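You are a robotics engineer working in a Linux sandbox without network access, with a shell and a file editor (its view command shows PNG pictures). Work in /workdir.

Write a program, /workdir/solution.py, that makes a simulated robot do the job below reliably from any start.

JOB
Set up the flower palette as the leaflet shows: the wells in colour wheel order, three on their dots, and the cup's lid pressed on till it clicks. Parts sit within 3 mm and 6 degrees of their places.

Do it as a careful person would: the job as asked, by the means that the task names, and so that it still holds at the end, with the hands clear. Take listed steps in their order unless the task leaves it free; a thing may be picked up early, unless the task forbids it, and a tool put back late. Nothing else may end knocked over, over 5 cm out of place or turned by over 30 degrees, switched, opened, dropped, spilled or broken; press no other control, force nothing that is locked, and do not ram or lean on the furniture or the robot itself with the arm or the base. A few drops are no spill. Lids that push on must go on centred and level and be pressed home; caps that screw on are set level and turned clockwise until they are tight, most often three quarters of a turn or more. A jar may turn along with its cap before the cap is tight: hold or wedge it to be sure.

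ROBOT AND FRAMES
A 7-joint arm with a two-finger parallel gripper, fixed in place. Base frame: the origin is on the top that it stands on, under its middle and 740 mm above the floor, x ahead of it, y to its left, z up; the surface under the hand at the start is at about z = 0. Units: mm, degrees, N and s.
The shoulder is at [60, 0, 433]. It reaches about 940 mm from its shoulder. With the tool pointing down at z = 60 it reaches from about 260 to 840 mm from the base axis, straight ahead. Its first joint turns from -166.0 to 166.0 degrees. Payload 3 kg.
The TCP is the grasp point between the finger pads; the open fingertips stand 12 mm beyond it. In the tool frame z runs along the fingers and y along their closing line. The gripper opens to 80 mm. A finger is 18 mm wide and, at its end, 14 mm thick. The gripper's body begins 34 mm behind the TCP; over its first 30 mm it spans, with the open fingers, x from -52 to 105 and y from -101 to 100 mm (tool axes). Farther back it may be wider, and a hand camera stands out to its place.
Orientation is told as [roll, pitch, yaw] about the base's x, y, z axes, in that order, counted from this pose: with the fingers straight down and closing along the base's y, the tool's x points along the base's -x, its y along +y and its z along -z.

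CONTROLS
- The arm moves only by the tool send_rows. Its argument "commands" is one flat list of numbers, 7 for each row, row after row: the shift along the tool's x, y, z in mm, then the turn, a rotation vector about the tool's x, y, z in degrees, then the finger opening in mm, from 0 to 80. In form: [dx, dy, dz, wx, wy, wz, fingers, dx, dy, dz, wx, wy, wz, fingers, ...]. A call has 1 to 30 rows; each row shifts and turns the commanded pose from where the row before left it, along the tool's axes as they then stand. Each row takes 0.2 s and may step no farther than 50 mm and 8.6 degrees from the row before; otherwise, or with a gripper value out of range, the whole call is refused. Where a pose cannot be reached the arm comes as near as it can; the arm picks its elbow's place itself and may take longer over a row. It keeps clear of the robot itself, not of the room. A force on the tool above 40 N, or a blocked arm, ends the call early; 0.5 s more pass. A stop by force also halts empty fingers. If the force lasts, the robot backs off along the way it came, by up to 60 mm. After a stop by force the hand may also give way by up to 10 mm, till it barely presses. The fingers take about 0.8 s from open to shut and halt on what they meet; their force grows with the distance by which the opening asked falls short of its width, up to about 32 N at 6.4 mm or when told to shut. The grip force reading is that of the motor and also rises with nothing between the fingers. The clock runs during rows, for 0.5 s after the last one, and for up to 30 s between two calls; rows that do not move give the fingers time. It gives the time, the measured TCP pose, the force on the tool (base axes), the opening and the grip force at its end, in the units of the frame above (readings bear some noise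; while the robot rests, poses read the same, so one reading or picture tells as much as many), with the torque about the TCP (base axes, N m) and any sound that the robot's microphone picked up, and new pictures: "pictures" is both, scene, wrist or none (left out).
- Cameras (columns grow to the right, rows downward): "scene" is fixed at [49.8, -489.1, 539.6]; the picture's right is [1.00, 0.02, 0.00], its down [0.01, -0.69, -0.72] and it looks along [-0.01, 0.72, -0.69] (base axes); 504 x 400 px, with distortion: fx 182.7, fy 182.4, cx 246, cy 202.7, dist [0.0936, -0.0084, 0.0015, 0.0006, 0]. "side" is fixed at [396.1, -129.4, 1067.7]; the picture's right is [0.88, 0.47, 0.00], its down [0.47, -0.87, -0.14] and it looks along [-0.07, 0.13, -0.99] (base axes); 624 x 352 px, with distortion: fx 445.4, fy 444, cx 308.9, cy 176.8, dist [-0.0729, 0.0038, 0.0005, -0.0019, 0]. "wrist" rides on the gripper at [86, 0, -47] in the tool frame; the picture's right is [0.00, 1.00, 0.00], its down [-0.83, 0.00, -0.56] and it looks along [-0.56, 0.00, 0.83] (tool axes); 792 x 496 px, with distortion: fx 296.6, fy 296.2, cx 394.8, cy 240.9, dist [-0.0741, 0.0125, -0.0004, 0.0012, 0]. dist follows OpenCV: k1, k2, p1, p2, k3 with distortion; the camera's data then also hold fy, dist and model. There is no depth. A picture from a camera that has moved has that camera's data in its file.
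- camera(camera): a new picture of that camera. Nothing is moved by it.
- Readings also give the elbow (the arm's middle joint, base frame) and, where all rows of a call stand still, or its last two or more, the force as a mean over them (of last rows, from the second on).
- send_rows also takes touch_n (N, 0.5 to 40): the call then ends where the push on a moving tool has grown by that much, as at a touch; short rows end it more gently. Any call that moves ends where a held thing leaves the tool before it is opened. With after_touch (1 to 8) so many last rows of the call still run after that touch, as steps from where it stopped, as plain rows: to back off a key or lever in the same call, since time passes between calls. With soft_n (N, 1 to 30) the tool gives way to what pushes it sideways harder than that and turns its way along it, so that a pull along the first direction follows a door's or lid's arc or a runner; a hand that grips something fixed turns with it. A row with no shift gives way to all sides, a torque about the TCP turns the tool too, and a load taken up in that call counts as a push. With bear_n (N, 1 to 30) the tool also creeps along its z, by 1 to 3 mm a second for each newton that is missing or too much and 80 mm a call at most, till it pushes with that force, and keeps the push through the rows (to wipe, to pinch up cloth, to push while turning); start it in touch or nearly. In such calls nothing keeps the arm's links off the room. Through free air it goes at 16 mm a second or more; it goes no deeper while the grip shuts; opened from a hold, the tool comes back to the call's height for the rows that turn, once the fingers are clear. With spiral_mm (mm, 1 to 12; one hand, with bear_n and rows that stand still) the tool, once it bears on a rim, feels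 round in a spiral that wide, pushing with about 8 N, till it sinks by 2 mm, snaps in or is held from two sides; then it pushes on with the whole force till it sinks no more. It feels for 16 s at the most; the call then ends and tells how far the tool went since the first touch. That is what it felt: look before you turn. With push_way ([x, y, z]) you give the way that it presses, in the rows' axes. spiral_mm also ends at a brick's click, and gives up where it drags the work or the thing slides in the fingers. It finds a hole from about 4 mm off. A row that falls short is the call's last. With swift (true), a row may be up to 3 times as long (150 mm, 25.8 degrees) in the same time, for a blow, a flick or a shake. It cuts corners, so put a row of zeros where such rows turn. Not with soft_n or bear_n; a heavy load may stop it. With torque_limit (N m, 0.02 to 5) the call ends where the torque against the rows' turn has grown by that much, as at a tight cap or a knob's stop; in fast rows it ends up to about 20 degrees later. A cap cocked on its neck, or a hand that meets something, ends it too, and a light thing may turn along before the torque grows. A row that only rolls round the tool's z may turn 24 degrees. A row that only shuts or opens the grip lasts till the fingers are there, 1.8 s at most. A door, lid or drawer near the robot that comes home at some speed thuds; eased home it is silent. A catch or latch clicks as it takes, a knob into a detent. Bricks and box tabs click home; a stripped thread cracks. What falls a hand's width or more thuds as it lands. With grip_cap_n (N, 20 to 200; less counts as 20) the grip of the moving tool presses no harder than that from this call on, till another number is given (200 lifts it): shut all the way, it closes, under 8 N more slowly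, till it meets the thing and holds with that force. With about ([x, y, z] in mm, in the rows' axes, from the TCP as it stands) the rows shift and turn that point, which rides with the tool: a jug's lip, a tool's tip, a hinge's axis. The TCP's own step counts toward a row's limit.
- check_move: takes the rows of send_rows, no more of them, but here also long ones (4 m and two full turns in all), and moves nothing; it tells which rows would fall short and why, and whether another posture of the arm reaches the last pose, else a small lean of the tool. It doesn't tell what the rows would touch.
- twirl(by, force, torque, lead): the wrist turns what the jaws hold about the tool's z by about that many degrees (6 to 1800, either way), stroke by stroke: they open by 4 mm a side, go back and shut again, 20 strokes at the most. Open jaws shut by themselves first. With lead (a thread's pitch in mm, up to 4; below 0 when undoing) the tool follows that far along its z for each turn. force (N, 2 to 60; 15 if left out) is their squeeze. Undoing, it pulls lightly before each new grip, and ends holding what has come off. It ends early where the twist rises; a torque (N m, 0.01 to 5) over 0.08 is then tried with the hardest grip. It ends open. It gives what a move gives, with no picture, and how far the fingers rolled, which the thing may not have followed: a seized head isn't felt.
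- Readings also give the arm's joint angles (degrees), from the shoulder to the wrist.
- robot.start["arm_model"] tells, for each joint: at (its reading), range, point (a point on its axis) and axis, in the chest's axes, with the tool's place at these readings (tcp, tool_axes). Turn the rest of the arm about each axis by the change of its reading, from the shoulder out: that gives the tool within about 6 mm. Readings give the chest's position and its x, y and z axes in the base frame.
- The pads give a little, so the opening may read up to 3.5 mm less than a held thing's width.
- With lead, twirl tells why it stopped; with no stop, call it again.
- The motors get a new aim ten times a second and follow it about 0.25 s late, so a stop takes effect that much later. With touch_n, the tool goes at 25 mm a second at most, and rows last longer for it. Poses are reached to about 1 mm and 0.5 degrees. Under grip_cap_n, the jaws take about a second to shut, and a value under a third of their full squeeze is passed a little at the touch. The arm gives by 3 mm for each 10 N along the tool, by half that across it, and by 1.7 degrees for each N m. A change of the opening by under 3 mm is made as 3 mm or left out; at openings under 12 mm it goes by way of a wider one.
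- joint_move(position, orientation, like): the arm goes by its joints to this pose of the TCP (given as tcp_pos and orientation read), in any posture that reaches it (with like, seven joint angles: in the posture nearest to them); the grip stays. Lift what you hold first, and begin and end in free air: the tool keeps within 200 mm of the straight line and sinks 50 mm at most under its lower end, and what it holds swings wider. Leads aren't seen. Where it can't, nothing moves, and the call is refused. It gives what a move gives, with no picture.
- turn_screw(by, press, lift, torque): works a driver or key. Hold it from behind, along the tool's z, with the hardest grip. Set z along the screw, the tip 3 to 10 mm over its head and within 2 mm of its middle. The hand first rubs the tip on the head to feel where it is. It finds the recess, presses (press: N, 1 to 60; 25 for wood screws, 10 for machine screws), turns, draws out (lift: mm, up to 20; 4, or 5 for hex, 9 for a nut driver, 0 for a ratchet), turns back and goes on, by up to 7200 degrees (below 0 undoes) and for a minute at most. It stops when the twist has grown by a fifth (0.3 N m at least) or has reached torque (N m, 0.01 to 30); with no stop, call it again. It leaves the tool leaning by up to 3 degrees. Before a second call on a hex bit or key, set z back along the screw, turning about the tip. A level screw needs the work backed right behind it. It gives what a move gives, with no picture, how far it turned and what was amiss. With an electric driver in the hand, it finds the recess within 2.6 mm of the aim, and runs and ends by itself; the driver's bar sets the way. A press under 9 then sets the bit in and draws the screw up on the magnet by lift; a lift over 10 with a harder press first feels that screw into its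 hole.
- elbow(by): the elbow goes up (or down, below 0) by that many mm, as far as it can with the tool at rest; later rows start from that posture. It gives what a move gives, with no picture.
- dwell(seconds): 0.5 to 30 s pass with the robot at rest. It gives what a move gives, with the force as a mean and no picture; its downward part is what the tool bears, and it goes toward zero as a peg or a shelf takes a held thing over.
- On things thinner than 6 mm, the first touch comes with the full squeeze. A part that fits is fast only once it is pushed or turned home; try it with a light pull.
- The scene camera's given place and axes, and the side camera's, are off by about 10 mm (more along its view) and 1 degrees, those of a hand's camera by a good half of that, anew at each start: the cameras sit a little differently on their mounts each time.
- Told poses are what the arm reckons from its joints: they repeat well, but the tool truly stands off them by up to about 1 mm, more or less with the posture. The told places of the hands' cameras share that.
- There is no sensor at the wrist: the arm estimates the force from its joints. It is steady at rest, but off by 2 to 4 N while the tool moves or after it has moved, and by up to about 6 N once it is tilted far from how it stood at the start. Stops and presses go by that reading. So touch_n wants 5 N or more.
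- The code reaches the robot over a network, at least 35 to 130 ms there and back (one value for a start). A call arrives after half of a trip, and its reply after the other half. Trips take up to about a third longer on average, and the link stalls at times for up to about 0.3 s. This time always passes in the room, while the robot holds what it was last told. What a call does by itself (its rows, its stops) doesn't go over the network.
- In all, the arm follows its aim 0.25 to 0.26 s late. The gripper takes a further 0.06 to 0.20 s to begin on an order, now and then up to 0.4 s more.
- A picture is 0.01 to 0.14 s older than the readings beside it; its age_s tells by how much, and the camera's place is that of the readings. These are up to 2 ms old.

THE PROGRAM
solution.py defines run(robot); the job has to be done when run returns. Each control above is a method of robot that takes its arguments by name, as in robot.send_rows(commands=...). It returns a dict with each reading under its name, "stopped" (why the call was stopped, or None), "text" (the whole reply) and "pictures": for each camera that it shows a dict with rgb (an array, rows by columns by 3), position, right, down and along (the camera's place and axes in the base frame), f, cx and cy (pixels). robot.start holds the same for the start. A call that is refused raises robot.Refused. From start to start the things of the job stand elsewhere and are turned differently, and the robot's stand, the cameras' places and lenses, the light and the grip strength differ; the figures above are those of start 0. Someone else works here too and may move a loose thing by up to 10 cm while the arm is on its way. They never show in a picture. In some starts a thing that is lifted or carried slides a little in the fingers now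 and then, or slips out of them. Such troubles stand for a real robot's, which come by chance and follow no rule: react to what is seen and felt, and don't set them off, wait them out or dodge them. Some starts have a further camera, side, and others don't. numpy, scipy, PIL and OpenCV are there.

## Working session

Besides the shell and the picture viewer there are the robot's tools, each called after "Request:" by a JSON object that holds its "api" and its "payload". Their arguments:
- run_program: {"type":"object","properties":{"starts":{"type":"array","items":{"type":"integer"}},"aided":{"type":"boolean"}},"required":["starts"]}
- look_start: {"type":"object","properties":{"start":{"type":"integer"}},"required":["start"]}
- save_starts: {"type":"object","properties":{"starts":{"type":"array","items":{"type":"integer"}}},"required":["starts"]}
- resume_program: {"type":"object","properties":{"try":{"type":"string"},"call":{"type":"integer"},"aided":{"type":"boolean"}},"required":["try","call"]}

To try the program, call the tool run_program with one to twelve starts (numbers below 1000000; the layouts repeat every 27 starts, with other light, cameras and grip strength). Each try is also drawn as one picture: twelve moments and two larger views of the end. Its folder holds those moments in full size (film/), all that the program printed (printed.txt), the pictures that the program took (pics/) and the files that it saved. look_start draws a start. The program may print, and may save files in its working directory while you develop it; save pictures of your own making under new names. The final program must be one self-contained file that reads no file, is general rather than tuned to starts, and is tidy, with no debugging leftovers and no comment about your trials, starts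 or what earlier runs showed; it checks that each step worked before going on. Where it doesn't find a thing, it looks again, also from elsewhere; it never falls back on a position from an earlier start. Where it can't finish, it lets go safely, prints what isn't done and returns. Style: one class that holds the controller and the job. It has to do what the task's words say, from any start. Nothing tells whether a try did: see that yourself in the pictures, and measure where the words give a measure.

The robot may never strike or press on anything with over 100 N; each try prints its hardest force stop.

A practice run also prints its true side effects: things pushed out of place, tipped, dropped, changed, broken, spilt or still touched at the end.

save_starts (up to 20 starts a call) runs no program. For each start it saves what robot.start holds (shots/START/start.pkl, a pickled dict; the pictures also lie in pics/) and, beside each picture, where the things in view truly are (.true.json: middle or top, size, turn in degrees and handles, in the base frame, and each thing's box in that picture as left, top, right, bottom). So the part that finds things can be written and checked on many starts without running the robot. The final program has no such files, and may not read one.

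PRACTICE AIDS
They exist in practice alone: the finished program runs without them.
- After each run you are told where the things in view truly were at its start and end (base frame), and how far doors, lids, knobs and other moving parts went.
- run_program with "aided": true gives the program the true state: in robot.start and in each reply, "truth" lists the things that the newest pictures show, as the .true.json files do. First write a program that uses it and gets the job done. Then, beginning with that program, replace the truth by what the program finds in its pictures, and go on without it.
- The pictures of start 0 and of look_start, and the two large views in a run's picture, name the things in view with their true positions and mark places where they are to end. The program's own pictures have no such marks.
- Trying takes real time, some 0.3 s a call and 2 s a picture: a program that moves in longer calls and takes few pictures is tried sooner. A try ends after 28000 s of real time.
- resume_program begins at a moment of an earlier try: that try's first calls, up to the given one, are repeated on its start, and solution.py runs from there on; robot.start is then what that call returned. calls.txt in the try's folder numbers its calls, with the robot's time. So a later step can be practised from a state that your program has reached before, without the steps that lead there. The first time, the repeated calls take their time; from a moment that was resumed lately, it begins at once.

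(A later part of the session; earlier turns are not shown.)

View /workdir/pics/a.png

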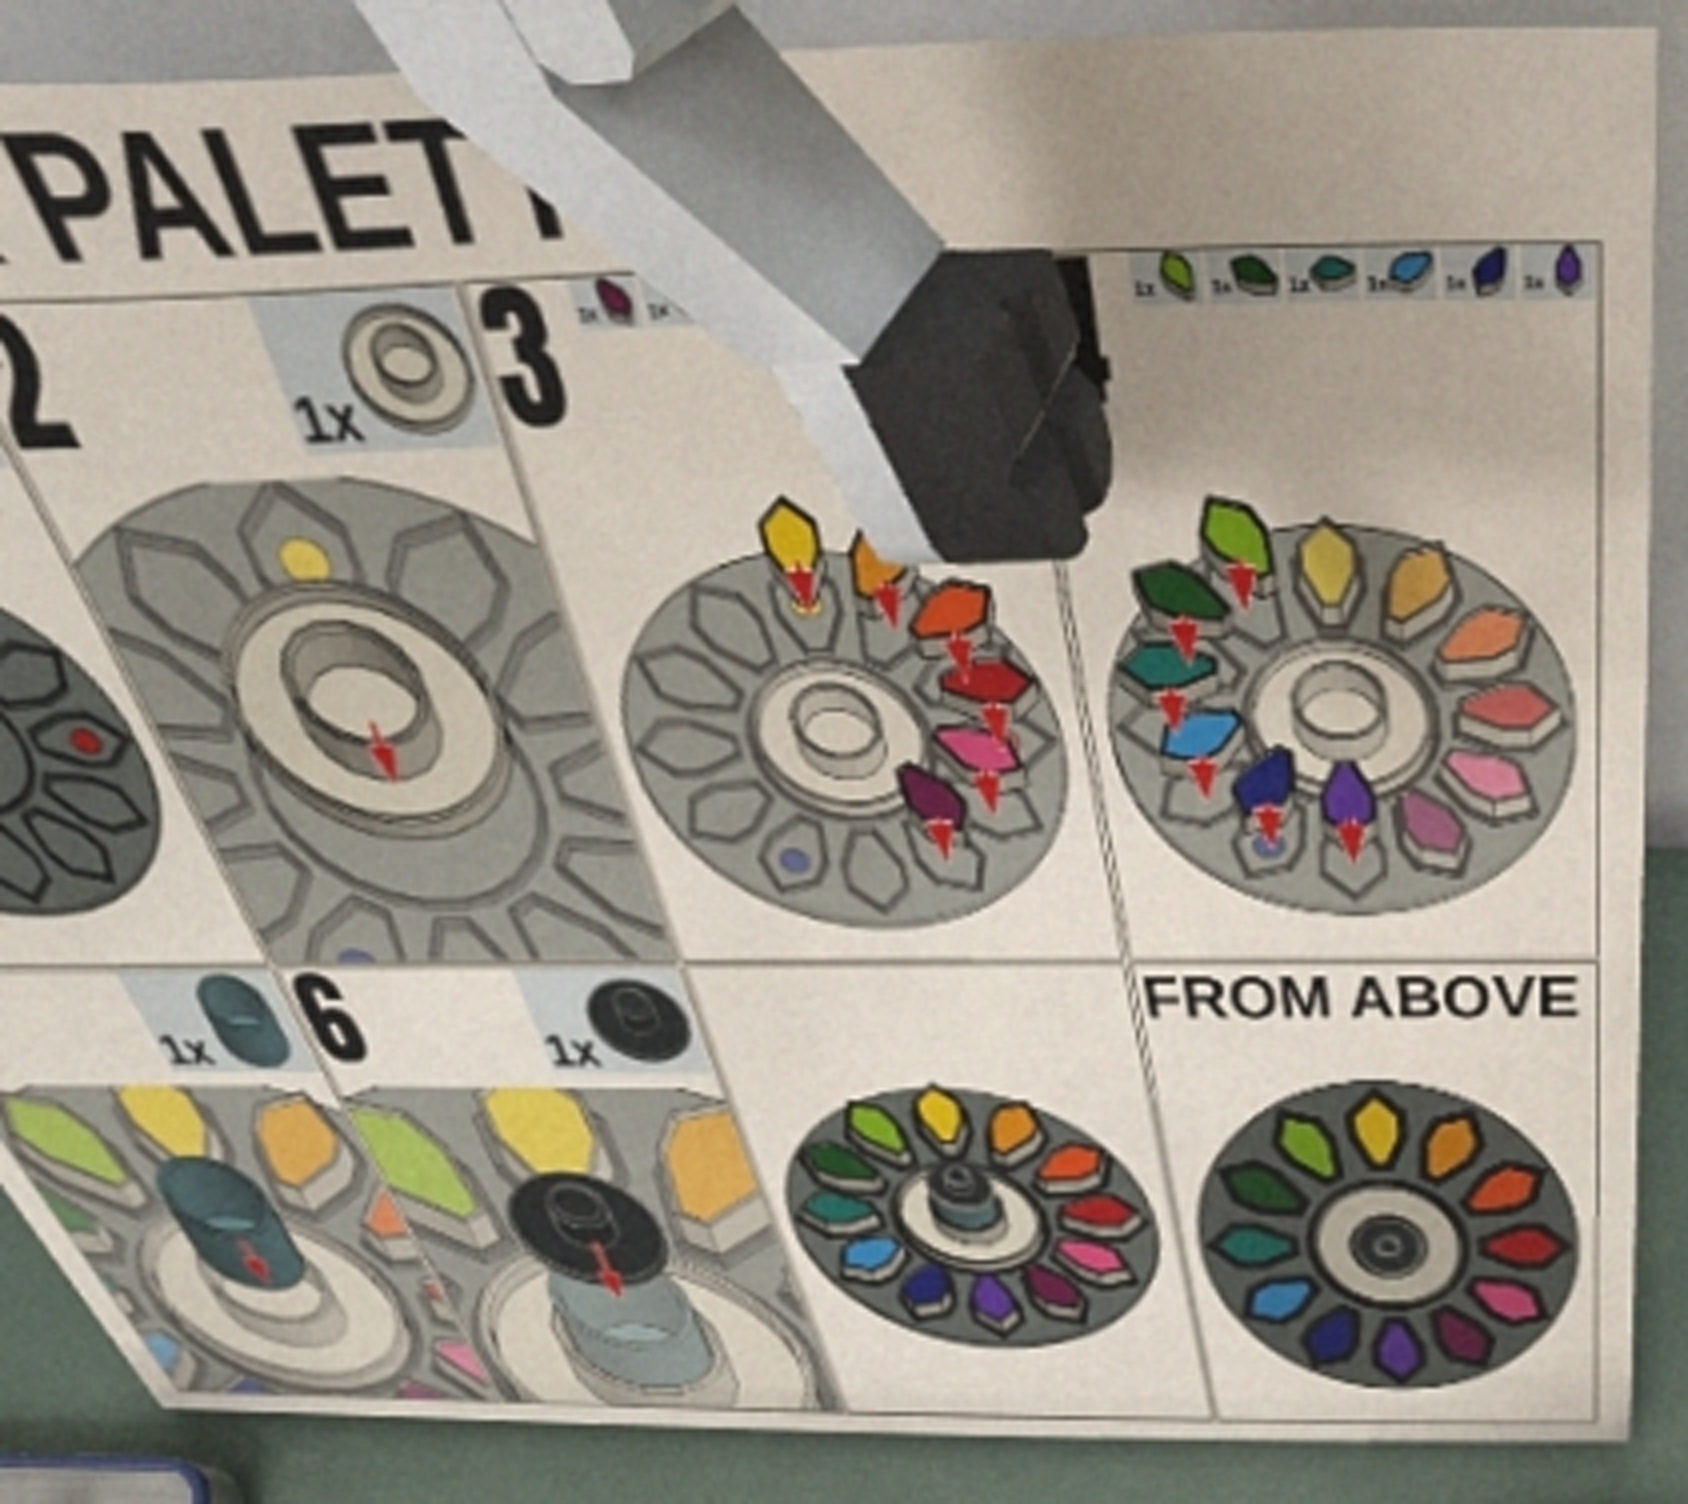

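View /workdir/pics/b.png

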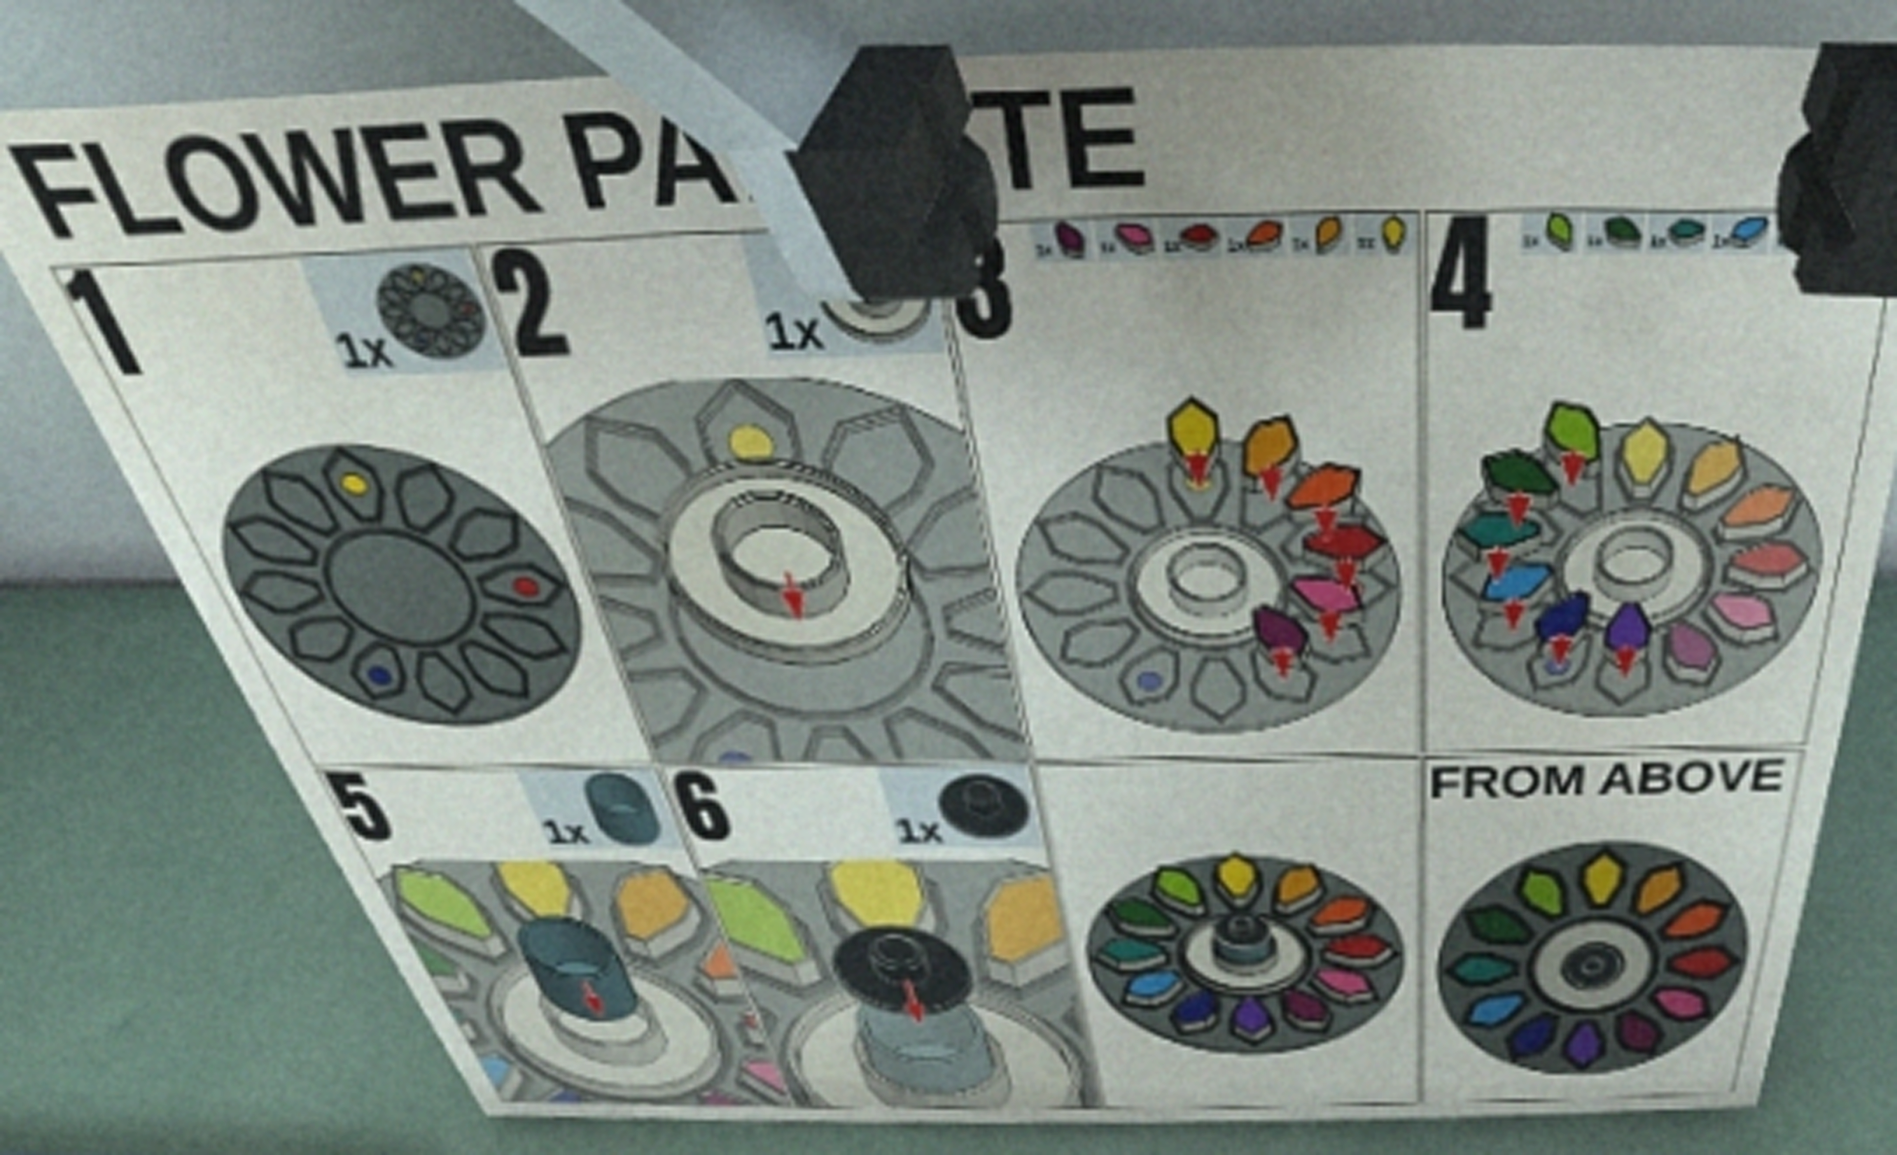

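```bash
cd /workdir; python3 - <<'E'
import json,pickle,numpy as np
for s in range(27):
    th={}
    for c in ['scene','wrist','side']:
        for t in json.load(open(f'shots/{s}/pics/000_{c}.true.json'))['things']: th[t['name']]=t
    b=th['palette base']; p=np.array(b['centre'][:2])
    rr={n:np.hypot(t['centre'][0]-60,t['centre'][1]) for n,t in th.items()}
    near=sorted(rr,key=rr.get)[:3]
    print(s,p,b['yaw'],'r',round(rr['palette base']),[(n,th[n]['centre'][:2],round(rr[n])) for n in near if 'pal' not in n],'max',round(max(rr.values())))
E
cat > explore.py <<'E'
import numpy as np, pickle
from scipy.spatial.transform import Rotation as Rot
R0=np.diag([-1.,1,-1])
def rot(o): return Rot.from_euler('xyz',o,degrees=True).as_matrix()@R0
class A:
    def __init__(s,robot): s.r=robot; s.last=robot.start; s.grip=80; s.n=0; s.log=[]
    def pose(s): return np.array(s.last['tcp_pos'],float),rot(s.last['orientation'])
    def rows(s,p,R,step=40,ang=8):
        p0,Ra=s.pose(); rv=Rot.from_matrix(Ra.T@R).as_rotvec()
        n=int(max(1,np.ceil(np.linalg.norm(p-p0)/step),np.ceil(np.degrees(np.linalg.norm(rv))/ang)))
        out=[];Rc=Ra
        for i in range(n):
            out+=list(Rc.T@(p-p0)/n)+list(np.degrees(rv/n))+[s.grip]; Rc=Rc@Rot.from_rotvec(rv/n).as_matrix()
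        return [float(x) for x in out]
    def go(s,p,o,pics='none',**k):
        s.last=s.r.send_rows(commands=s.rows(np.array(p,float),rot(o) if np.ndim(o)==1 else o),pictures=pics,**k)
        print('GO',np.round(p,1),o,'->',s.last['text'].replace('\n',' | '))
        s.log.append(s.last)
        return s.last
    def save(s): pickle.dump(s.log,open('log.pkl','wb'))
E
cat explore.py > solution.py; cat >> solution.py <<'E'
def run(robot):
    a=A(robot)
    T={t['name']:t for t in robot.start['truth']}
    b=np.array(T['palette base']['centre'])
    a.go([b[0]+60,b[1],260],[0,0,0],'both')
    a.go([b[0]+30,b[1],200],[0,20,0],'wrist')
    a.go([b[0]+30,b[1],200],[0,34,0],'wrist')
    a.go([b[0]+20,b[1],120],[0,10,0],'wrist')
    a.go([b[0]+40,b[1],200],[0,0,60],'both')
    a.go([b[0]+40,b[1],200],[0,0,120],'both')
    a.go([b[0]+40,b[1],200],[0,0,170],'both')
    a.go([b[0]+40,b[1],200],[0,0,60],'none')
    a.go([b[0]+40,b[1],200],[0,0,-60],'both')
    a.go([b[0]+40,b[1],200],[0,0,-110],'both')
    a.go([b[0]+40,b[1],200],[0,0,0],'none')
    for dx in [0,-40,-80,-95]:
        for yaw in [0,60,120,170]:
            r=robot.check_move(commands=a.rows(np.array([b[0]+dx,b[1],28]),rot([0,0,yaw])))
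            print(dx,yaw,r)
    d=np.array(T['round mixing dish']['centre'])
    a.go([d[0],d[1],200],[0,0,0],'wrist')
    a.go([d[0]-20,d[1],100],[0,0,0],'wrist')
    d=np.array(T['dipper cup']['centre'])
    a.go([d[0]-20,d[1],110],[0,0,0],'wrist')
    d=np.array(T['dipper lid']['centre'])
    a.go([d[0]-20,d[1],90],[0,0,0],'wrist')
    d=np.array(T['amber well']['centre'])
    a.go([d[0]+40,d[1],120],[0,0,0],'both')
    print(robot.camera(camera='side')['text'])
    a.save()
E
```

```text
0 [354. -47.] -136.0 r 298 [('teal well', [113.0, -164.0], 172), ('amber well', [63.0, -219.0], 219), ('violet well', [13.0, -273.0], 277)] max 648
1 [280. 320.] -90.0 r 388 [('amber well', [215.0, 14.0], 156), ('violet well', [214.0, -60.0], 165), ('teal well', [216.0, 88.0], 179)] max 760
2 [ 302. -131.] -135.0 r 275 [('teal well', [67.0, -187.0], 187), ('amber well', [10.0, -235.0], 240)] max 556
3 [354. -42.] -135.0 r 297 [('teal well', [150.0, -158.0], 182), ('amber well', [95.0, -208.0], 211), ('violet well', [40.0, -258.0], 259)] max 637
4 [280. 120.] -90.0 r 251 [('teal well', [181.0, -106.0], 161), ('amber well', [172.0, -180.0], 212)] max 579
5 [363. -42.] -136.0 r 306 [('teal well', [155.0, -151.0], 178), ('amber well', [98.0, -198.0], 202), ('violet well', [41.0, -245.0], 246)] max 637
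6 [388. -14.] -134.0 r 328 [('teal well', [167.0, -113.0], 156), ('amber well', [117.0, -167.0], 176), ('violet well', [67.0, -222.0], 222)] max 680
7 [304. 119.] -86.0 r 271 [('teal well', [221.0, -103.0], 191), ('amber well', [198.0, -174.0], 222), ('violet well', [175.0, -244.0], 270)] max 579
8 [295.  25.] -93.0 r 236 [('green well', [94.0, 238.0], 240), ('teal well', [210.0, -214.0], 261)] max 504
9 [ 336. -106.] -136.0 r 296 [('teal well', [115.0, -198.0], 205), ('amber well', [55.0, -242.0], 242), ('violet well', [-5.0, -285.0], 292)] max 599
10 [291. 159.] -91.0 r 280 [('teal well', [193.0, -49.0], 142), ('amber well', [191.0, -123.0], 180), ('violet well', [190.0, -197.0], 236)] max 618
11 [ 297. -126.] -130.0 r 268 [('teal well', [61.0, -214.0], 214), ('amber well', [0.0, -256.0], 263)] max 556
12 [361. -60.] -133.0 r 307 [('teal well', [98.0, -164.0], 168), ('amber well', [52.0, -223.0], 223), ('violet well', [7.0, -281.0], 286)] max 637
13 [404. -11.] -133.0 r 344 [('amber well', [131.0, -152.0], 168), ('teal well', [193.0, -111.0], 173), ('violet well', [70.0, -193.0], 193)] max 680
14 [302. 119.] -95.0 r 270 [('teal well', [177.0, -154.0], 193), ('amber well', [195.0, -225.0], 262)] max 579
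15 [ 292. -114.] -134.0 r 258 [('teal well', [45.0, -218.0], 219), ('amber well', [-7.0, -270.0], 278)] max 556
16 [365. -67.] -137.0 r 312 [('teal well', [114.0, -148.0], 158), ('amber well', [66.0, -205.0], 205), ('violet well', [19.0, -261.0], 264)] max 637
17 [ 280. -126.] -134.0 r 254 [('teal well', [28.0, -235.0], 237), ('green well', [310.0, 159.0], 296)] max 556
18 [290. 122.] -86.0 r 260 [('teal well', [165.0, -135.0], 171), ('amber well', [176.0, -208.0], 238)] max 579
19 [ 220. -194.] -133.0 r 251 [('green well', [315.0, 12.0], 255), ('orange well', [277.0, 147.0], 262)] max 491
20 [389.  -7.] -135.0 r 329 [('teal well', [193.0, -110.0], 173), ('amber well', [141.0, -162.0], 181), ('violet well', [88.0, -214.0], 216)] max 688
21 [291. 320.] -95.0 r 395 [('amber well', [181.0, 2.0], 121), ('teal well', [179.0, 76.0], 141), ('violet well', [183.0, -72.0], 143)] max 753
22 [322. -78.] -136.0 r 273 [('teal well', [74.0, -193.0], 194), ('amber well', [24.0, -248.0], 251)] max 596
23 [308.  23.] -88.0 r 249 [('teal well', [161.0, -186.0], 212), ('amber well', [160.0, -260.0], 279)] max 500
24 [ 297. -121.] -133.0 r 266 [('teal well', [77.0, -203.0], 204), ('amber well', [26.0, -257.0], 259)] max 558
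25 [293. 317.] -90.0 r 393 [('violet well', [205.0, -40.0], 150), ('amber well', [209.0, 34.0], 153), ('teal well', [214.0, 108.0], 188)] max 766
26 [ 283. -113.] -135.0 r 250 [('teal well', [33.0, -205.0], 207), ('amber well', [-16.0, -260.0], 271)] max 556
```

Request:
{"api": "run_program", "payload": {"starts": [8], "aided": true}}

```text
start 8: the program ran to its end; ended at 34 s after 33 calls; force stops 0; side effects: none; picture: runs/004_start8/film.png
truly, at the start (base frame, mm): palette base middle [295.0, 25.0, 10.0], turned -93.0 degrees; yellow well middle [300.0, 312.0, 14.0], turned -104.0 degrees; amber well middle [191.0, -286.0, 14.0], turned -104.0 degrees; orange well middle [214.0, 254.0, 14.0], turned 175.0 degrees; red well middle [383.0, 235.0, 14.0], turned -93.0 degrees; rose well middle [302.0, 386.0, 14.0], turned -81.0 degrees; plum well middle [388.0, 383.0, 14.0], turned -94.0 degrees; violet well middle [173.0, -357.0, 14.0], turned -94.0 degrees; ultramarine well middle [216.0, 389.0, 14.0], turned -95.0 degrees; sky blue well middle [297.0, 238.0, 14.0], turned -83.0 degrees; teal well middle [210.0, -214.0, 14.0], turned -108.0 degrees; green well middle [94.0, 238.0, 10.0], turned 27.0 degrees; lime well middle [386.0, 309.0, 14.0], turned -97.0 degrees; round mixing dish middle [331.0, -268.0, 17.0], turned 76.0 degrees; dipper cup middle [263.0, -372.0, 27.0], turned 76.0 degrees; dipper lid middle [344.0, -393.0, 17.0], turned 76.0 degrees
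truly, at the end (base frame, mm): palette base middle [295.0, 25.0, 10.0], turned -93.0 degrees; yellow well middle [300.0, 312.0, 14.0], turned -104.0 degrees; amber well middle [191.0, -286.0, 14.0], turned -104.0 degrees; orange well middle [214.0, 254.0, 14.0], turned 175.0 degrees; red well middle [383.0, 235.0, 14.0], turned -93.0 degrees; rose well middle [302.0, 386.0, 14.0], turned -81.0 degrees; plum well middle [388.0, 383.0, 14.0], turned -94.0 degrees; violet well middle [173.0, -357.0, 14.0], turned -94.0 degrees; ultramarine well middle [216.0, 389.0, 14.0], turned -95.0 degrees; sky blue well middle [297.0, 238.0, 14.0], turned -83.0 degrees; teal well middle [210.0, -214.0, 14.0], turned -108.0 degrees; green well middle [94.0, 238.0, 10.0], turned 27.0 degrees; lime well middle [386.0, 309.0, 14.0], turned -97.0 degrees; round mixing dish middle [331.0, -268.0, 17.0], turned 76.0 degrees; dipper cup middle [263.0, -372.0, 27.0], turned 76.0 degrees; dipper lid middle [344.0, -393.0, 17.0], turned 76.0 degrees
, -393.0, 17.0], 'size': [47.0, 46.0, 25.0], 'yaw': 76.0, 'tilt': 0, 'foot_top_z': [4.0, 29.0]}], 'pictures': {}}
GO [ 331. -268.  200.] [0, 0, 0] -> t: 28.3 | tcp_pos: [330.8, -268.6, 199.2] | orientation: [0.0, 0.0, -0.1] | wrist_force: [-1.3, -0.9, -0.5] | wrist_torque: [-0.02, 0.08, -0.1] | grip_width: 80.0 | grasp_force: 0.1 | joint angles: [47.0, 34.5, -79.8, 154.0, 64.1, 38.4, -88.9] | elbow: [249.9, 84.2, 685.0] | joints allow a turn about the tool's z of: [210.0, -150.0] | chest position: [0.0, -0.1, 433.0] | chest axes: [[1.0, -0.0002, 0.0], [0.0002, 1.0, 0.0], [0.0, 0.0, 1.0]]
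GO [ 311. -268.  100.] [0, 0, 0] -> t: 29.4 | tcp_pos: [311.9, -267.9, 99.3] | orientation: [0.0, -0.1, -0.1] | wrist_force: [-0.5, -1.1, -1.5] | wrist_torque: [0.15, -0.07, 0.1] | grip_width: 80.0 | grasp_force: 0.0 | joint angles: [23.9, 43.8, -52.2, 148.3, 88.2, 33.2, -106.8] | elbow: [320.0, 44.1, 625.9] | joints allow a turn about the tool's z of: [220.0, -100.0] | chest position: [0.0, 0.0, 433.0] | chest axes: [[1.0, 0.0, 0.0], [0.0, 1.0, 0.0], [0.0, 0.0, 1.0]]
GO [ 243. -372.  110.] [0, 0, 0] -> t: 30.8 | tcp_pos: [242.7, -372.1, 110.3] | orientation: [0.1, -0.1, -0.1] | wrist_force: [-1.2, -1.2, 0.0] | wrist_torque: [0.17, -0.07, -0.01] | grip_width: 80.0 | grasp_force: 0.1 | joint angles: [7.9, 49.5, -57.5, 142.1, 83.3, 40.3, -118.8] | elbow: [336.1, -32.1, 605.0] | joints allow a turn about the tool's z of: [230.0, -90.0] | chest position: [0.0, 0.0, 433.0] | chest axes: [[1.0, -0.0001, 0.0], [0.0001, 1.0, 0.0], [0.0, 0.0, 1.0]]
GO [ 324. -393.   90.] [0, 0, 0] -> t: 31.9 | tcp_pos: [324.2, -392.5, 89.6] | orientation: [0.0, 0.1, 0.3] | wrist_force: [-0.5, -0.6, 0.1] | wrist_torque: [-0.08, 0.04, 0.01] | grip_width: 80.0 | grasp_force: 0.1 | joint angles: [7.2, 55.1, -53.4, 130.9, 80.2, 41.9, -107.7] | elbow: [353.0, -28.9, 573.0] | joints allow a turn about the tool's z of: [220.0, -200.0] | chest position: [0.0, 0.0, 433.0] | chest axes: [[1.0, 0.0, 0.0], [0.0, 1.0, 0.0], [0.0, 0.0, 1.0]]
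GO [ 231. -286.  120.] [0, 0, 0] -> t: 33.5 | tcp_pos: [230.8, -286.0, 119.8] | orientation: [0.0, -0.2, -0.1] | wrist_force: [-1.2, -0.7, -1.0] | wrist_torque: [0.16, -0.08, -0.1] | grip_width: 80.0 | grasp_force: 0.0 | joint angles: [20.3, 40.1, -58.5, 155.4, 89.0, 33.5, -119.7] | elbow: [306.1, 15.9, 647.0] | joints allow a turn about the tool's z of: [230.0, -90.0] | chest position: [0.0, 0.0, 433.0] | chest axes: [[1.0, 0.0, 0.0], [0.0, 1.0, 0.0], [0.0, 0.0, 1.0]]
taken
```

```bash
cd /workdir; ls runs/004_start8 runs/004_start8/pics; cut -c1-520 runs/004_start8/printed.txt; cat runs/004_start8/calls.txt | cut -c1-200 | head -20
```

```text
runs/004_start8:
calls.txt
film
film.png
log.pkl
pics
printed.txt
solution.py

runs/004_start8/pics:
000_scene.json
000_scene.png
000_side.json
000_side.png
000_wrist.json
000_wrist.png
001_scene.json
001_scene.png
001_wrist.json
001_wrist.png
002_wrist.json
002_wrist.png
003_wrist.json
003_wrist.png
004_wrist.json
004_wrist.png
005_scene.json
005_scene.png
005_wrist.json
005_wrist.png
006_scene.json
006_scene.png
006_wrist.json
006_wrist.png
007_scene.json
007_scene.png
007_wrist.json
007_wrist.png
009_scene.json
009_scene.png
009_wrist.json
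009_wrist.png
010_scene.json
010_scene.png
010_wrist.json
010_wrist.png
028_wrist.json
028_wrist.png
030_wrist.json
030_wrist.png
031_wrist.json
031_wrist.png
032_wrist.json
032_wrist.png
033_scene.json
033_scene.png
033_wrist.json
033_wrist.png
034_side.json
034_side.png
GO [355.  25. 260.] [0, 0, 0] -> t: 2.7 | tcp_pos: [354.2, 24.4, 259.6] | orientation: [0.1, 0.0, 0.2] | wrist_force: [-0.5, -1.1, -0.2] | wrist_torque: [0.04, -0.03, -0.12] | grip_width: 80.0 | grasp_force: 0.0 | joint angles: [38.9, -31.6, -45.1, 172.4, -37.6, 37.2, 29.7] | elbow: [5.9, -117.9, 733.0] | joints allow a turn about the tool's z of: [100.0, -160.0] | chest position: [0.0, 0.0, 433.0] | chest axes: [[1.0, -0.0001, 0.0], [0.0001, 1.0, 0.0], [0.0, 0.0, 1.0]]
GO [325.  25. 200.] [0, 20, 0] -> t: 3.9 | tcp_pos: [325.0, 25.8, 200.0] | orientation: [0.2, 20.0, -0.2] | wrist_force: [0.7, -0.6, 0.1] | wrist_torque: [-0.01, 0.1, -0.11] | grip_width: 80.0 | grasp_force: 0.1 | joint angles: [57.8, -11.9, -58.1, 166.4, -14.0, 41.1, 14.6] | elbow: [107.0, -57.0, 750.8] | joints allow a turn about the tool's z of: [110.0, -260.0] | chest position: [0.0, 0.0, 433.0] | chest axes: [[1.0, 0.0, 0.0], [0.0, 1.0, 0.0], [0.0, 0.0, 1.0]]
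GO [325.  25. 200.] [0, 34, 0] -> t: 5.0 | tcp_pos: [325.9, 25.2, 200.2] | orientation: [-0.1, 34.0, 0.1] | wrist_force: [1.5, -1.8, -0.2] | wrist_torque: [0.06, 0.34, -0.21] | grip_width: 80.0 | grasp_force: 0.0 | joint angles: [65.5, 3.0, -60.5, 156.7, 5.8, 56.0, -0.7] | elbow: [149.0, 21.9, 746.0] | joints allow a turn about the tool's z of: [160.0, -210.0] | chest position: [0.1, 0.1, 433.0] | chest axes: [[1.0, 0.0001, -0.0001], [-0.0001, 1.0, -0.0001], [0.0001, 0.0001, 1.0]]
GO [315.  25. 120.] [0, 10, 0] -> t: 6.3 | tcp_pos: [315.3, 24.3, 120.1] | orientation: [-0.1, 9.8, -0.3] | wrist_force: [-0.2, -1.4, -0.2] | wrist_torque: [0.08, 0.1, -0.1] | grip_width: 80.0 | grasp_force: 0.0 | joint angles: [51.3, 15.5, -30.5, 167.6, 53.9, 13.9, -32.7] | elbow: [187.9, 92.7, 719.1] | joints allow a turn about the tool's z of: [160.0, -260.0] | chest position: [0.0, 0.0, 433.0] | chest axes: [[1.0, 0.0, 0.0], [0.0, 1.0, 0.0], [0.0, 0.0, 1.0]]
GO [335.  25. 200.] [0, 0, 60] -> t: 8.7 | tcp_pos: [334.5, 25.7, 200.2] | orientation: [-0.1, 0.0, 60.0] | wrist_force: [0.0, -1.3, -0.6] | wrist_torque: [0.09, 0.07, -0.04] | grip_width: 80.0 | grasp_force: 0.1 | joint angles: [134.3, 21.8, -110.4, 173.8, 56.6, 24.5, -91.6] | elbow: [52.1, 118.9, 737.0] | joints allow a turn about the tool's z of: [220.0, -110.0] | chest position: [0.0, 0.0, 433.0] | chest axes: [[1.0, 0.0, 0.0], [0.0, 1.0, 0.0], [0.0, 0.0, 1.0]]
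GO [335.  25. 200.] [0, 0, 120] -> t: 10.9 | tcp_pos: [335.0, 24.7, 199.4] | orientation: [0.3, 0.0, 120.3] | wrist_force: [-1.1, -1.4, -1.0] | wrist_torque: [0.04, -0.03, -0.12] | grip_width: 80.0 | grasp_force: 0.1 | joint angles: [134.2, 21.2, -110.8, 173.8, 55.1, 24.3, -151.0] | elbow: [54.9, 116.0, 738.0] | joints allow a turn about the tool's z of: [280.0, -50.0] | chest position: [0.0, 0.0, 433.0] | chest axes: [[1.0, 0.0, 0.0], [0.0, 1.0, 0.0], [0.0, 0.0, 1.0]]
GO [335.  25. 200.] [0, 0, 170] -> t: 12.9 | tcp_pos: [335.3, 24.8, 200.0] | orientation: [-0.1, -0.1, 170.0] | wrist_force: [-1.0, -1.1, 1.2] | wrist_torque: [0.08, -0.15, 0.03] | grip_width: 80.0 | grasp_force: 0.1 | joint angles: [134.1, 21.7, -110.6, 173.7, 56.5, 24.7, -201.9] | elbow: [52.9, 118.1, 737.0] | joints allow a turn about the tool's z of: [330.0, 0.0] | chest position: [0.0, 0.0, 433.0] | chest axes: [[1.0, 0.0, 0.0], [0.0, 1.0, 0.0], [0.0, 0.0, 1.0]]
GO [335.  25. 200.] [0, 0, 60] -> t: 16.3 | tcp_pos: [335.4, 25.2, 201.0] | orientation: [-0.2, 0.0, 59.5] | wrist_force: [-1.2, -1.4, -0.2] | wrist_torque: [0.14, -0.06, -0.05] | grip_width: 80.0 | grasp_force: 0.1 | joint angles: [125.3, 37.1, -97.0, 171.6, 72.6, 38.7, -100.9] | elbow: [22.1, 195.9, 691.0] | joints allow a turn about the tool's z of: [220.0, -110.0] | chest position: [0.0, 0.0, 433.0] | chest axes: [[1.0, 0.0, 0.0], [0.0, 1.0, 0.0], [0.0, 0.0, 1.0]]
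GO [335.  25. 200.] [0, 0, -60] -> t: 19.9 | tcp_pos: [335.0, 24.6, 198.9] | orientation: [0.2, 0.0, -59.7] | wrist_force: [-1.1, -0.9, -0.8] | wrist_torque: [-0.08, 0.05, 0.02] | grip_width: 80.0 | grasp_force: 0.1 | joint angles: [122.9, 48.5, -92.0, 170.8, 80.2, 49.4, 14.7] | elbow: [2.0, 242.1, 644.8] | joints allow a turn about the tool's z of: [100.0, -230.0] | chest position: [0.0, 0.0, 433.0] | chest axes: [[1.0, 0.0, 0.0], [0.0, 1.0, 0.0], [0.0, 0.0, 1.0]]
GO [335.  25. 200.] [0, 0, -110] -> t: 21.8 | tcp_pos: [334.9, 25.4, 200.6] | orientation: [-0.1, 0.0, -110.1] | wrist_force: [-0.5, -1.2, -0.5] | wrist_torque: [0.05, 0.06, -0.09] | grip_width: 80.0 | grasp_force: 0.0 | joint angles: [122.9, 52.5, -91.5, 170.5, 81.3, 53.5, 64.9] | elbow: [-6.1, 254.0, 627.0] | joints allow a turn about the tool's z of: [50.0, -280.0] | chest position: [0.0, 0.0, 433.0] | chest axes: [[1.0, 0.0, 0.0], [0.0, 1.0, 0.0], [0.0, 0.0, 1.0]]
GO [335.  25. 200.] [0, 0, 0] -> t: 25.2 | tcp_pos: [335.0, 25.8, 200.8] | orientation: [-0.1, 0.4, 0.0] | wrist_force: [-0.3, -0.3, -0.3] | wrist_torque: [0.04, -0.01, -0.1] | grip_width: 80.0 | grasp_force: 0.1 | joint angles: [123.7, 43.5, -94.2, 170.8, 76.0, 45.2, -43.0] | elbow: [10.0, 223.2, 666.9] | joints allow a turn about the tool's z of: [160.0, -170.0] | chest position: [0.0, 0.0, 433.0] | chest axes: [[1.0, 0.0, 0.0], [0.0, 1.0, 0.0], [0.0, 0.0, 1.0]]
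0 0 {'stopped': None, 'text': 'every row is in reach', 'every row is in reach': '', 'truth': [{'name': 'palette base', 'centre': [295.0, 25.0, 10.0], 'size': [262.0, 262.0, 19.0], 'yaw': -93.0, 'tilt': 0, 'foot_top_z': [0.0, 19.0]}, {'name': 'yellow well', 'centre': [300.0, 312.0, 14.0], 'size': [32.0, 56.0, 20.0], 'yaw': -104.0, 'tilt': 0, 'foot_top_z': [4.0, 24.0]}, {'name': 'amber well', 'centre': [191.0, -286.0, 14.0], 'size': [32.0, 56.0, 20.0], 'yaw': -104.0, 'tilt': 0, 'foot_top_z': [4.0, 24.0]}, {'name': 'o
0 60 {'stopped': None, 'text': 'every row is in reach', 'every row is in reach': '', 'truth': [{'name': 'palette base', 'centre': [295.0, 25.0, 10.0], 'size': [262.0, 262.0, 19.0], 'yaw': -93.0, 'tilt': 0, 'foot_top_z': [0.0, 19.0]}, {'name': 'yellow well', 'centre': [300.0, 312.0, 14.0], 'size': [32.0, 56.0, 20.0], 'yaw': -104.0, 'tilt': 0, 'foot_top_z': [4.0, 24.0]}, {'name': 'amber well', 'centre': [191.0, -286.0, 14.0], 'size': [32.0, 56.0, 20.0], 'yaw': -104.0, 'tilt': 0, 'foot_top_z': [4.0, 24.0]}, {'name': '
0 120 {'stopped': None, 'text': 'every row is in reach', 'every row is in reach': '', 'truth': [{'name': 'palette base', 'centre': [295.0, 25.0, 10.0], 'size': [262.0, 262.0, 19.0], 'yaw': -93.0, 'tilt': 0, 'foot_top_z': [0.0, 19.0]}, {'name': 'yellow well', 'centre': [300.0, 312.0, 14.0], 'size': [32.0, 56.0, 20.0], 'yaw': -104.0, 'tilt': 0, 'foot_top_z': [4.0, 24.0]}, {'name': 'amber well', 'centre': [191.0, -286.0, 14.0], 'size': [32.0, 56.0, 20.0], 'yaw': -104.0, 'tilt': 0, 'foot_top_z': [4.0, 24.0]}, {'name': 
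0 170 {'stopped': None, 'text': 'every row is in reach', 'every row is in reach': '', 'truth': [{'name': 'palette base', 'centre': [295.0, 25.0, 10.0], 'size': [262.0, 262.0, 19.0], 'yaw': -93.0, 'tilt': 0, 'foot_top_z': [0.0, 19.0]}, {'name': 'yellow well', 'centre': [300.0, 312.0, 14.0], 'size': [32.0, 56.0, 20.0], 'yaw': -104.0, 'tilt': 0, 'foot_top_z': [4.0, 24.0]}, {'name': 'amber well', 'centre': [191.0, -286.0, 14.0], 'size': [32.0, 56.0, 20.0], 'yaw': -104.0, 'tilt': 0, 'foot_top_z': [4.0, 24.0]}, {'name': 
-40 0 {'stopped': None, 'text': "would fall short: row 5 (row 5: the arm would meet the robot's body; short by 5.0 mm and 0.0 degrees; no clear posture reaches the last pose from here; it does with the tool turned by [-11.0, 11.0, 0.0] degrees about the base axes)", 'would fall short': "row 5 (row 5: the arm would meet the robot's body; short by 5.0 mm and 0.0 degrees; no clear posture reaches the last pose from here; it does with the tool turned by [-11.0, 11.0, 0.0] degrees about the base axes)", 'truth': [{'name
-40 60 {'stopped': None, 'text': 'every row is in reach', 'every row is in reach': '', 'truth': [{'name': 'palette base', 'centre': [295.0, 25.0, 10.0], 'size': [262.0, 262.0, 19.0], 'yaw': -93.0, 'tilt': 0, 'foot_top_z': [0.0, 19.0]}, {'name': 'yellow well', 'centre': [300.0, 312.0, 14.0], 'size': [32.0, 56.0, 20.0], 'yaw': -104.0, 'tilt': 0, 'foot_top_z': [4.0, 24.0]}, {'name': 'amber well', 'centre': [191.0, -286.0, 14.0], 'size': [32.0, 56.0, 20.0], 'yaw': -104.0, 'tilt': 0, 'foot_top_z': [4.0, 24.0]}, {'name':
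-40 120 {'stopped': None, 'text': 'every row is in reach', 'every row is in reach': '', 'truth': [{'name': 'palette base', 'centre': [295.0, 25.0, 10.0], 'size': [262.0, 262.0, 19.0], 'yaw': -93.0, 'tilt': 0, 'foot_top_z': [0.0, 19.0]}, {'name': 'yellow well', 'centre': [300.0, 312.0, 14.0], 'size': [32.0, 56.0, 20.0], 'yaw': -104.0, 'tilt': 0, 'foot_top_z': [4.0, 24.0]}, {'name': 'amber well', 'centre': [191.0, -286.0, 14.0], 'size': [32.0, 56.0, 20.0], 'yaw': -104.0, 'tilt': 0, 'foot_top_z': [4.0, 24.0]}, {'name'
-40 170 {'stopped': None, 'text': "would fall short: row 22 (row 22: the arm would meet the robot's body; short by 5.0 mm and 4.0 degrees; another posture of the arm reaches the last pose)", 'would fall short': "row 22 (row 22: the arm would meet the robot's body; short by 5.0 mm and 4.0 degrees; another posture of the arm reaches the last pose)", 'truth': [{'name': 'palette base', 'centre': [295.0, 25.0, 10.0], 'size': [262.0, 262.0, 19.0], 'yaw': -93.0, 'tilt': 0, 'foot_top_z': [0.0, 19.0]}, {'name': 'yellow well
-80 0 {'stopped': None, 'text': "would fall short: row 4, 5, 6 (row 4: the arm would meet the robot's body; short by 28.0 mm and 0.0 degrees; no clear posture reaches the last pose from here)", 'would fall short': "row 4, 5, 6 (row 4: the arm would meet the robot's body; short by 28.0 mm and 0.0 degrees; no clear posture reaches the last pose from here)", 'truth': [{'name': 'palette base', 'centre': [295.0, 25.0, 10.0], 'size': [262.0, 262.0, 19.0], 'yaw': -93.0, 'tilt': 0, 'foot_top_z': [0.0, 19.0]}, {'name': 'yel
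-80 60 {'stopped': None, 'text': "would fall short: row 7, 8 (row 7: the arm would meet the robot's body; short by 8.0 mm and 2.0 degrees; no clear posture reaches the last pose from here; it does with the tool turned by [-8.0, 29.0, 0.0] degrees about the base axes)", 'would fall short': "row 7, 8 (row 7: the arm would meet the robot's body; short by 8.0 mm and 2.0 degrees; no clear posture reaches the last pose from here; it does with the tool turned by [-8.0, 29.0, 0.0] degrees about the base axes)", 'truth': [{
-80 120 {'stopped': None, 'text': "would fall short: row 11, 12, 13, 14, 15, 16 (row 11: the arm would meet the robot's body; short by 8.0 mm and 5.0 degrees; no clear posture reaches the last pose from here; it does with the tool turned by [-15.0, 26.0, 0.0] degrees about the base axes)", 'would fall short': "row 11, 12, 13, 14, 15, 16 (row 11: the arm would meet the robot's body; short by 8.0 mm and 5.0 degrees; no clear posture reaches the last pose from here; it does with the tool turned by [-15.0, 26.0, 0.0] d
-80 170 {'stopped': None, 'text': "would fall short: row 14, 15, 16, 17, 18, 19, 20, 21, 22 (row 14: the arm would meet the robot's body; short by 8.0 mm and 6.0 degrees; another posture of the arm reaches the last pose)", 'would fall short': "row 14, 15, 16, 17, 18, 19, 20, 21, 22 (row 14: the arm would meet the robot's body; short by 8.0 mm and 6.0 degrees; another posture of the arm reaches the last pose)", 'truth': [{'name': 'palette base', 'centre': [295.0, 25.0, 10.0], 'size': [262.0, 262.0, 19.0], 'yaw': -93
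-95 0 {'stopped': None, 'text': "would fall short: row 4, 5, 6 (row 4: the arm would meet the robot's body; short by 37.0 mm and 0.0 degrees; no clear posture reaches the last pose from here)", 'would fall short': "row 4, 5, 6 (row 4: the arm would meet the robot's body; short by 37.0 mm and 0.0 degrees; no clear posture reaches the last pose from here)", 'truth': [{'name': 'palette base', 'centre': [295.0, 25.0, 10.0], 'size': [262.0, 262.0, 19.0], 'yaw': -93.0, 'tilt': 0, 'foot_top_z': [0.0, 19.0]}, {'name': 'yel
-95 60 {'stopped': None, 'text': "would fall short: row 7, 8 (row 7: the arm would meet the robot's body; short by 18.0 mm and 5.0 degrees; no clear posture reaches the last pose from here)", 'would fall short': "row 7, 8 (row 7: the arm would meet the robot's body; short by 18.0 mm and 5.0 degrees; no clear posture reaches the last pose from here)", 'truth': [{'name': 'palette base', 'centre': [295.0, 25.0, 10.0], 'size': [262.0, 262.0, 19.0], 'yaw': -93.0, 'tilt': 0, 'foot_top_z': [0.0, 19.0]}, {'name': 'yellow w
-95 120 {'stopped': None, 'text': "would fall short: row 10, 11, 12, 13, 14, 15, 16 (row 10: the arm would meet the robot's body; short by 5.0 mm and 3.0 degrees; no clear posture reaches the last pose from here)", 'would fall short': "row 10, 11, 12, 13, 14, 15, 16 (row 10: the arm would meet the robot's body; short by 5.0 mm and 3.0 degrees; no clear posture reaches the last pose from here)", 'truth': [{'name': 'palette base', 'centre': [295.0, 25.0, 10.0], 'size': [262.0, 262.0, 19.0], 'yaw': -93.0, 'tilt': 0, '
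-95 170 {'stopped': None, 'text': "would fall short: row 13, 14, 15, 16, 17, 18, 19, 20, 21, 22 (row 13: the arm would meet the robot's body; short by 10.0 mm and 8.0 degrees; no clear posture reaches the last pose from here; it does with the tool turned by [-15.0, 3.0, 0.0] degrees about the base axes)", 'would fall short': "row 13, 14, 15, 16, 17, 18, 19, 20, 21, 22 (row 13: the arm would meet the robot's body; short by 10.0 mm and 8.0 degrees; no clear posture reaches the last pose from here; it does with the to
GO [ 331. -268.  200.] [0, 0, 0] -> t: 28.3 | tcp_pos: [330.8, -268.6, 199.2] | orientation: [0.0, 0.0, -0.1] | wrist_force: [-1.3, -0.9, -0.5] | wrist_torque: [-0.02, 0.08, -0.1] | grip_width: 80.0 | grasp_force: 0.1 | joint angles: [47.0, 34.5, -79.8, 154.0, 64.1, 38.4, -88.9] | elbow: [249.9, 84.2, 685.0] | joints allow a turn about the tool's z of: [210.0, -150.0] | chest position: [0.0, -0.1, 433.0] | chest axes: [[1.0, -0.0002, 0.0], [0.0002, 1.0, 0.0], [0.0, 0.0, 1.0]]
GO [ 311. -268.  100.] [0, 0, 0] -> t: 29.4 | tcp_pos: [311.9, -267.9, 99.3] | orientation: [0.0, -0.1, -0.1] | wrist_force: [-0.5, -1.1, -1.5] | wrist_torque: [0.15, -0.07, 0.1] | grip_width: 80.0 | grasp_force: 0.0 | joint angles: [23.9, 43.8, -52.2, 148.3, 88.2, 33.2, -106.8] | elbow: [320.0, 44.1, 625.9] | joints allow a turn about the tool's z of: [220.0, -100.0] | chest position: [0.0, 0.0, 433.0] | chest axes: [[1.0, 0.0, 0.0], [0.0, 1.0, 0.0], [0.0, 0.0, 1.0]]
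GO [ 243. -372.  110.] [0, 0, 0] -> t: 30.8 | tcp_pos: [242.7, -372.1, 110.3] | orientation: [0.1, -0.1, -0.1] | wrist_force: [-1.2, -1.2, 0.0] | wrist_torque: [0.17, -0.07, -0.01] | grip_width: 80.0 | grasp_force: 0.1 | joint angles: [7.9, 49.5, -57.5, 142.1, 83.3, 40.3, -118.8] | elbow: [336.1, -32.1, 605.0] | joints allow a turn about the tool's z of: [230.0, -90.0] | chest position: [0.0, 0.0, 433.0] | chest axes: [[1.0, -0.0001, 0.0], [0.0001, 1.0, 0.0], [0.0, 0.0, 1.0]]
GO [ 324. -393.   90.] [0, 0, 0] -> t: 31.9 | tcp_pos: [324.2, -392.5, 89.6] | orientation: [0.0, 0.1, 0.3] | wrist_force: [-0.5, -0.6, 0.1] | wrist_torque: [-0.08, 0.04, 0.01] | grip_width: 80.0 | grasp_force: 0.1 | joint angles: [7.2, 55.1, -53.4, 130.9, 80.2, 41.9, -107.7] | elbow: [353.0, -28.9, 573.0] | joints allow a turn about the tool's z of: [220.0, -200.0] | chest position: [0.0, 0.0, 433.0] | chest axes: [[1.0, 0.0, 0.0], [0.0, 1.0, 0.0], [0.0, 0.0, 1.0]]
GO [ 231. -286.  120.] [0, 0, 0] -> t: 33.5 | tcp_pos: [230.8, -286.0, 119.8] | orientation: [0.0, -0.2, -0.1] | wrist_force: [-1.2, -0.7, -1.0] | wrist_torque: [0.16, -0.08, -0.1] | grip_width: 80.0 | grasp_force: 0.0 | joint angles: [20.3, 40.1, -58.5, 155.4, 89.0, 33.5, -119.7] | elbow: [306.1, 15.9, 647.0] | joints allow a turn about the tool's z of: [230.0, -90.0] | chest position: [0.0, 0.0, 433.0] | chest axes: [[1.0, 0.0, 0.0], [0.0, 1.0, 0.0], [0.0, 0.0, 1.0]]
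taken
1 2.7 s send_rows
2 3.9 s send_rows
3 5.0 s send_rows
4 6.3 s send_rows
5 8.7 s send_rows
6 10.9 s send_rows
7 12.9 s send_rows
8 16.3 s send_rows
9 19.9 s send_rows
10 21.8 s send_rows
11 25.2 s send_rows
12 25.3 s check_move
13 25.3 s check_move
14 25.4 s check_move
15 25.4 s check_move
16 25.4 s check_move
17 25.5 s check_move
18 25.5 s check_move
19 25.6 s check_move
20 25.6 s check_move
```

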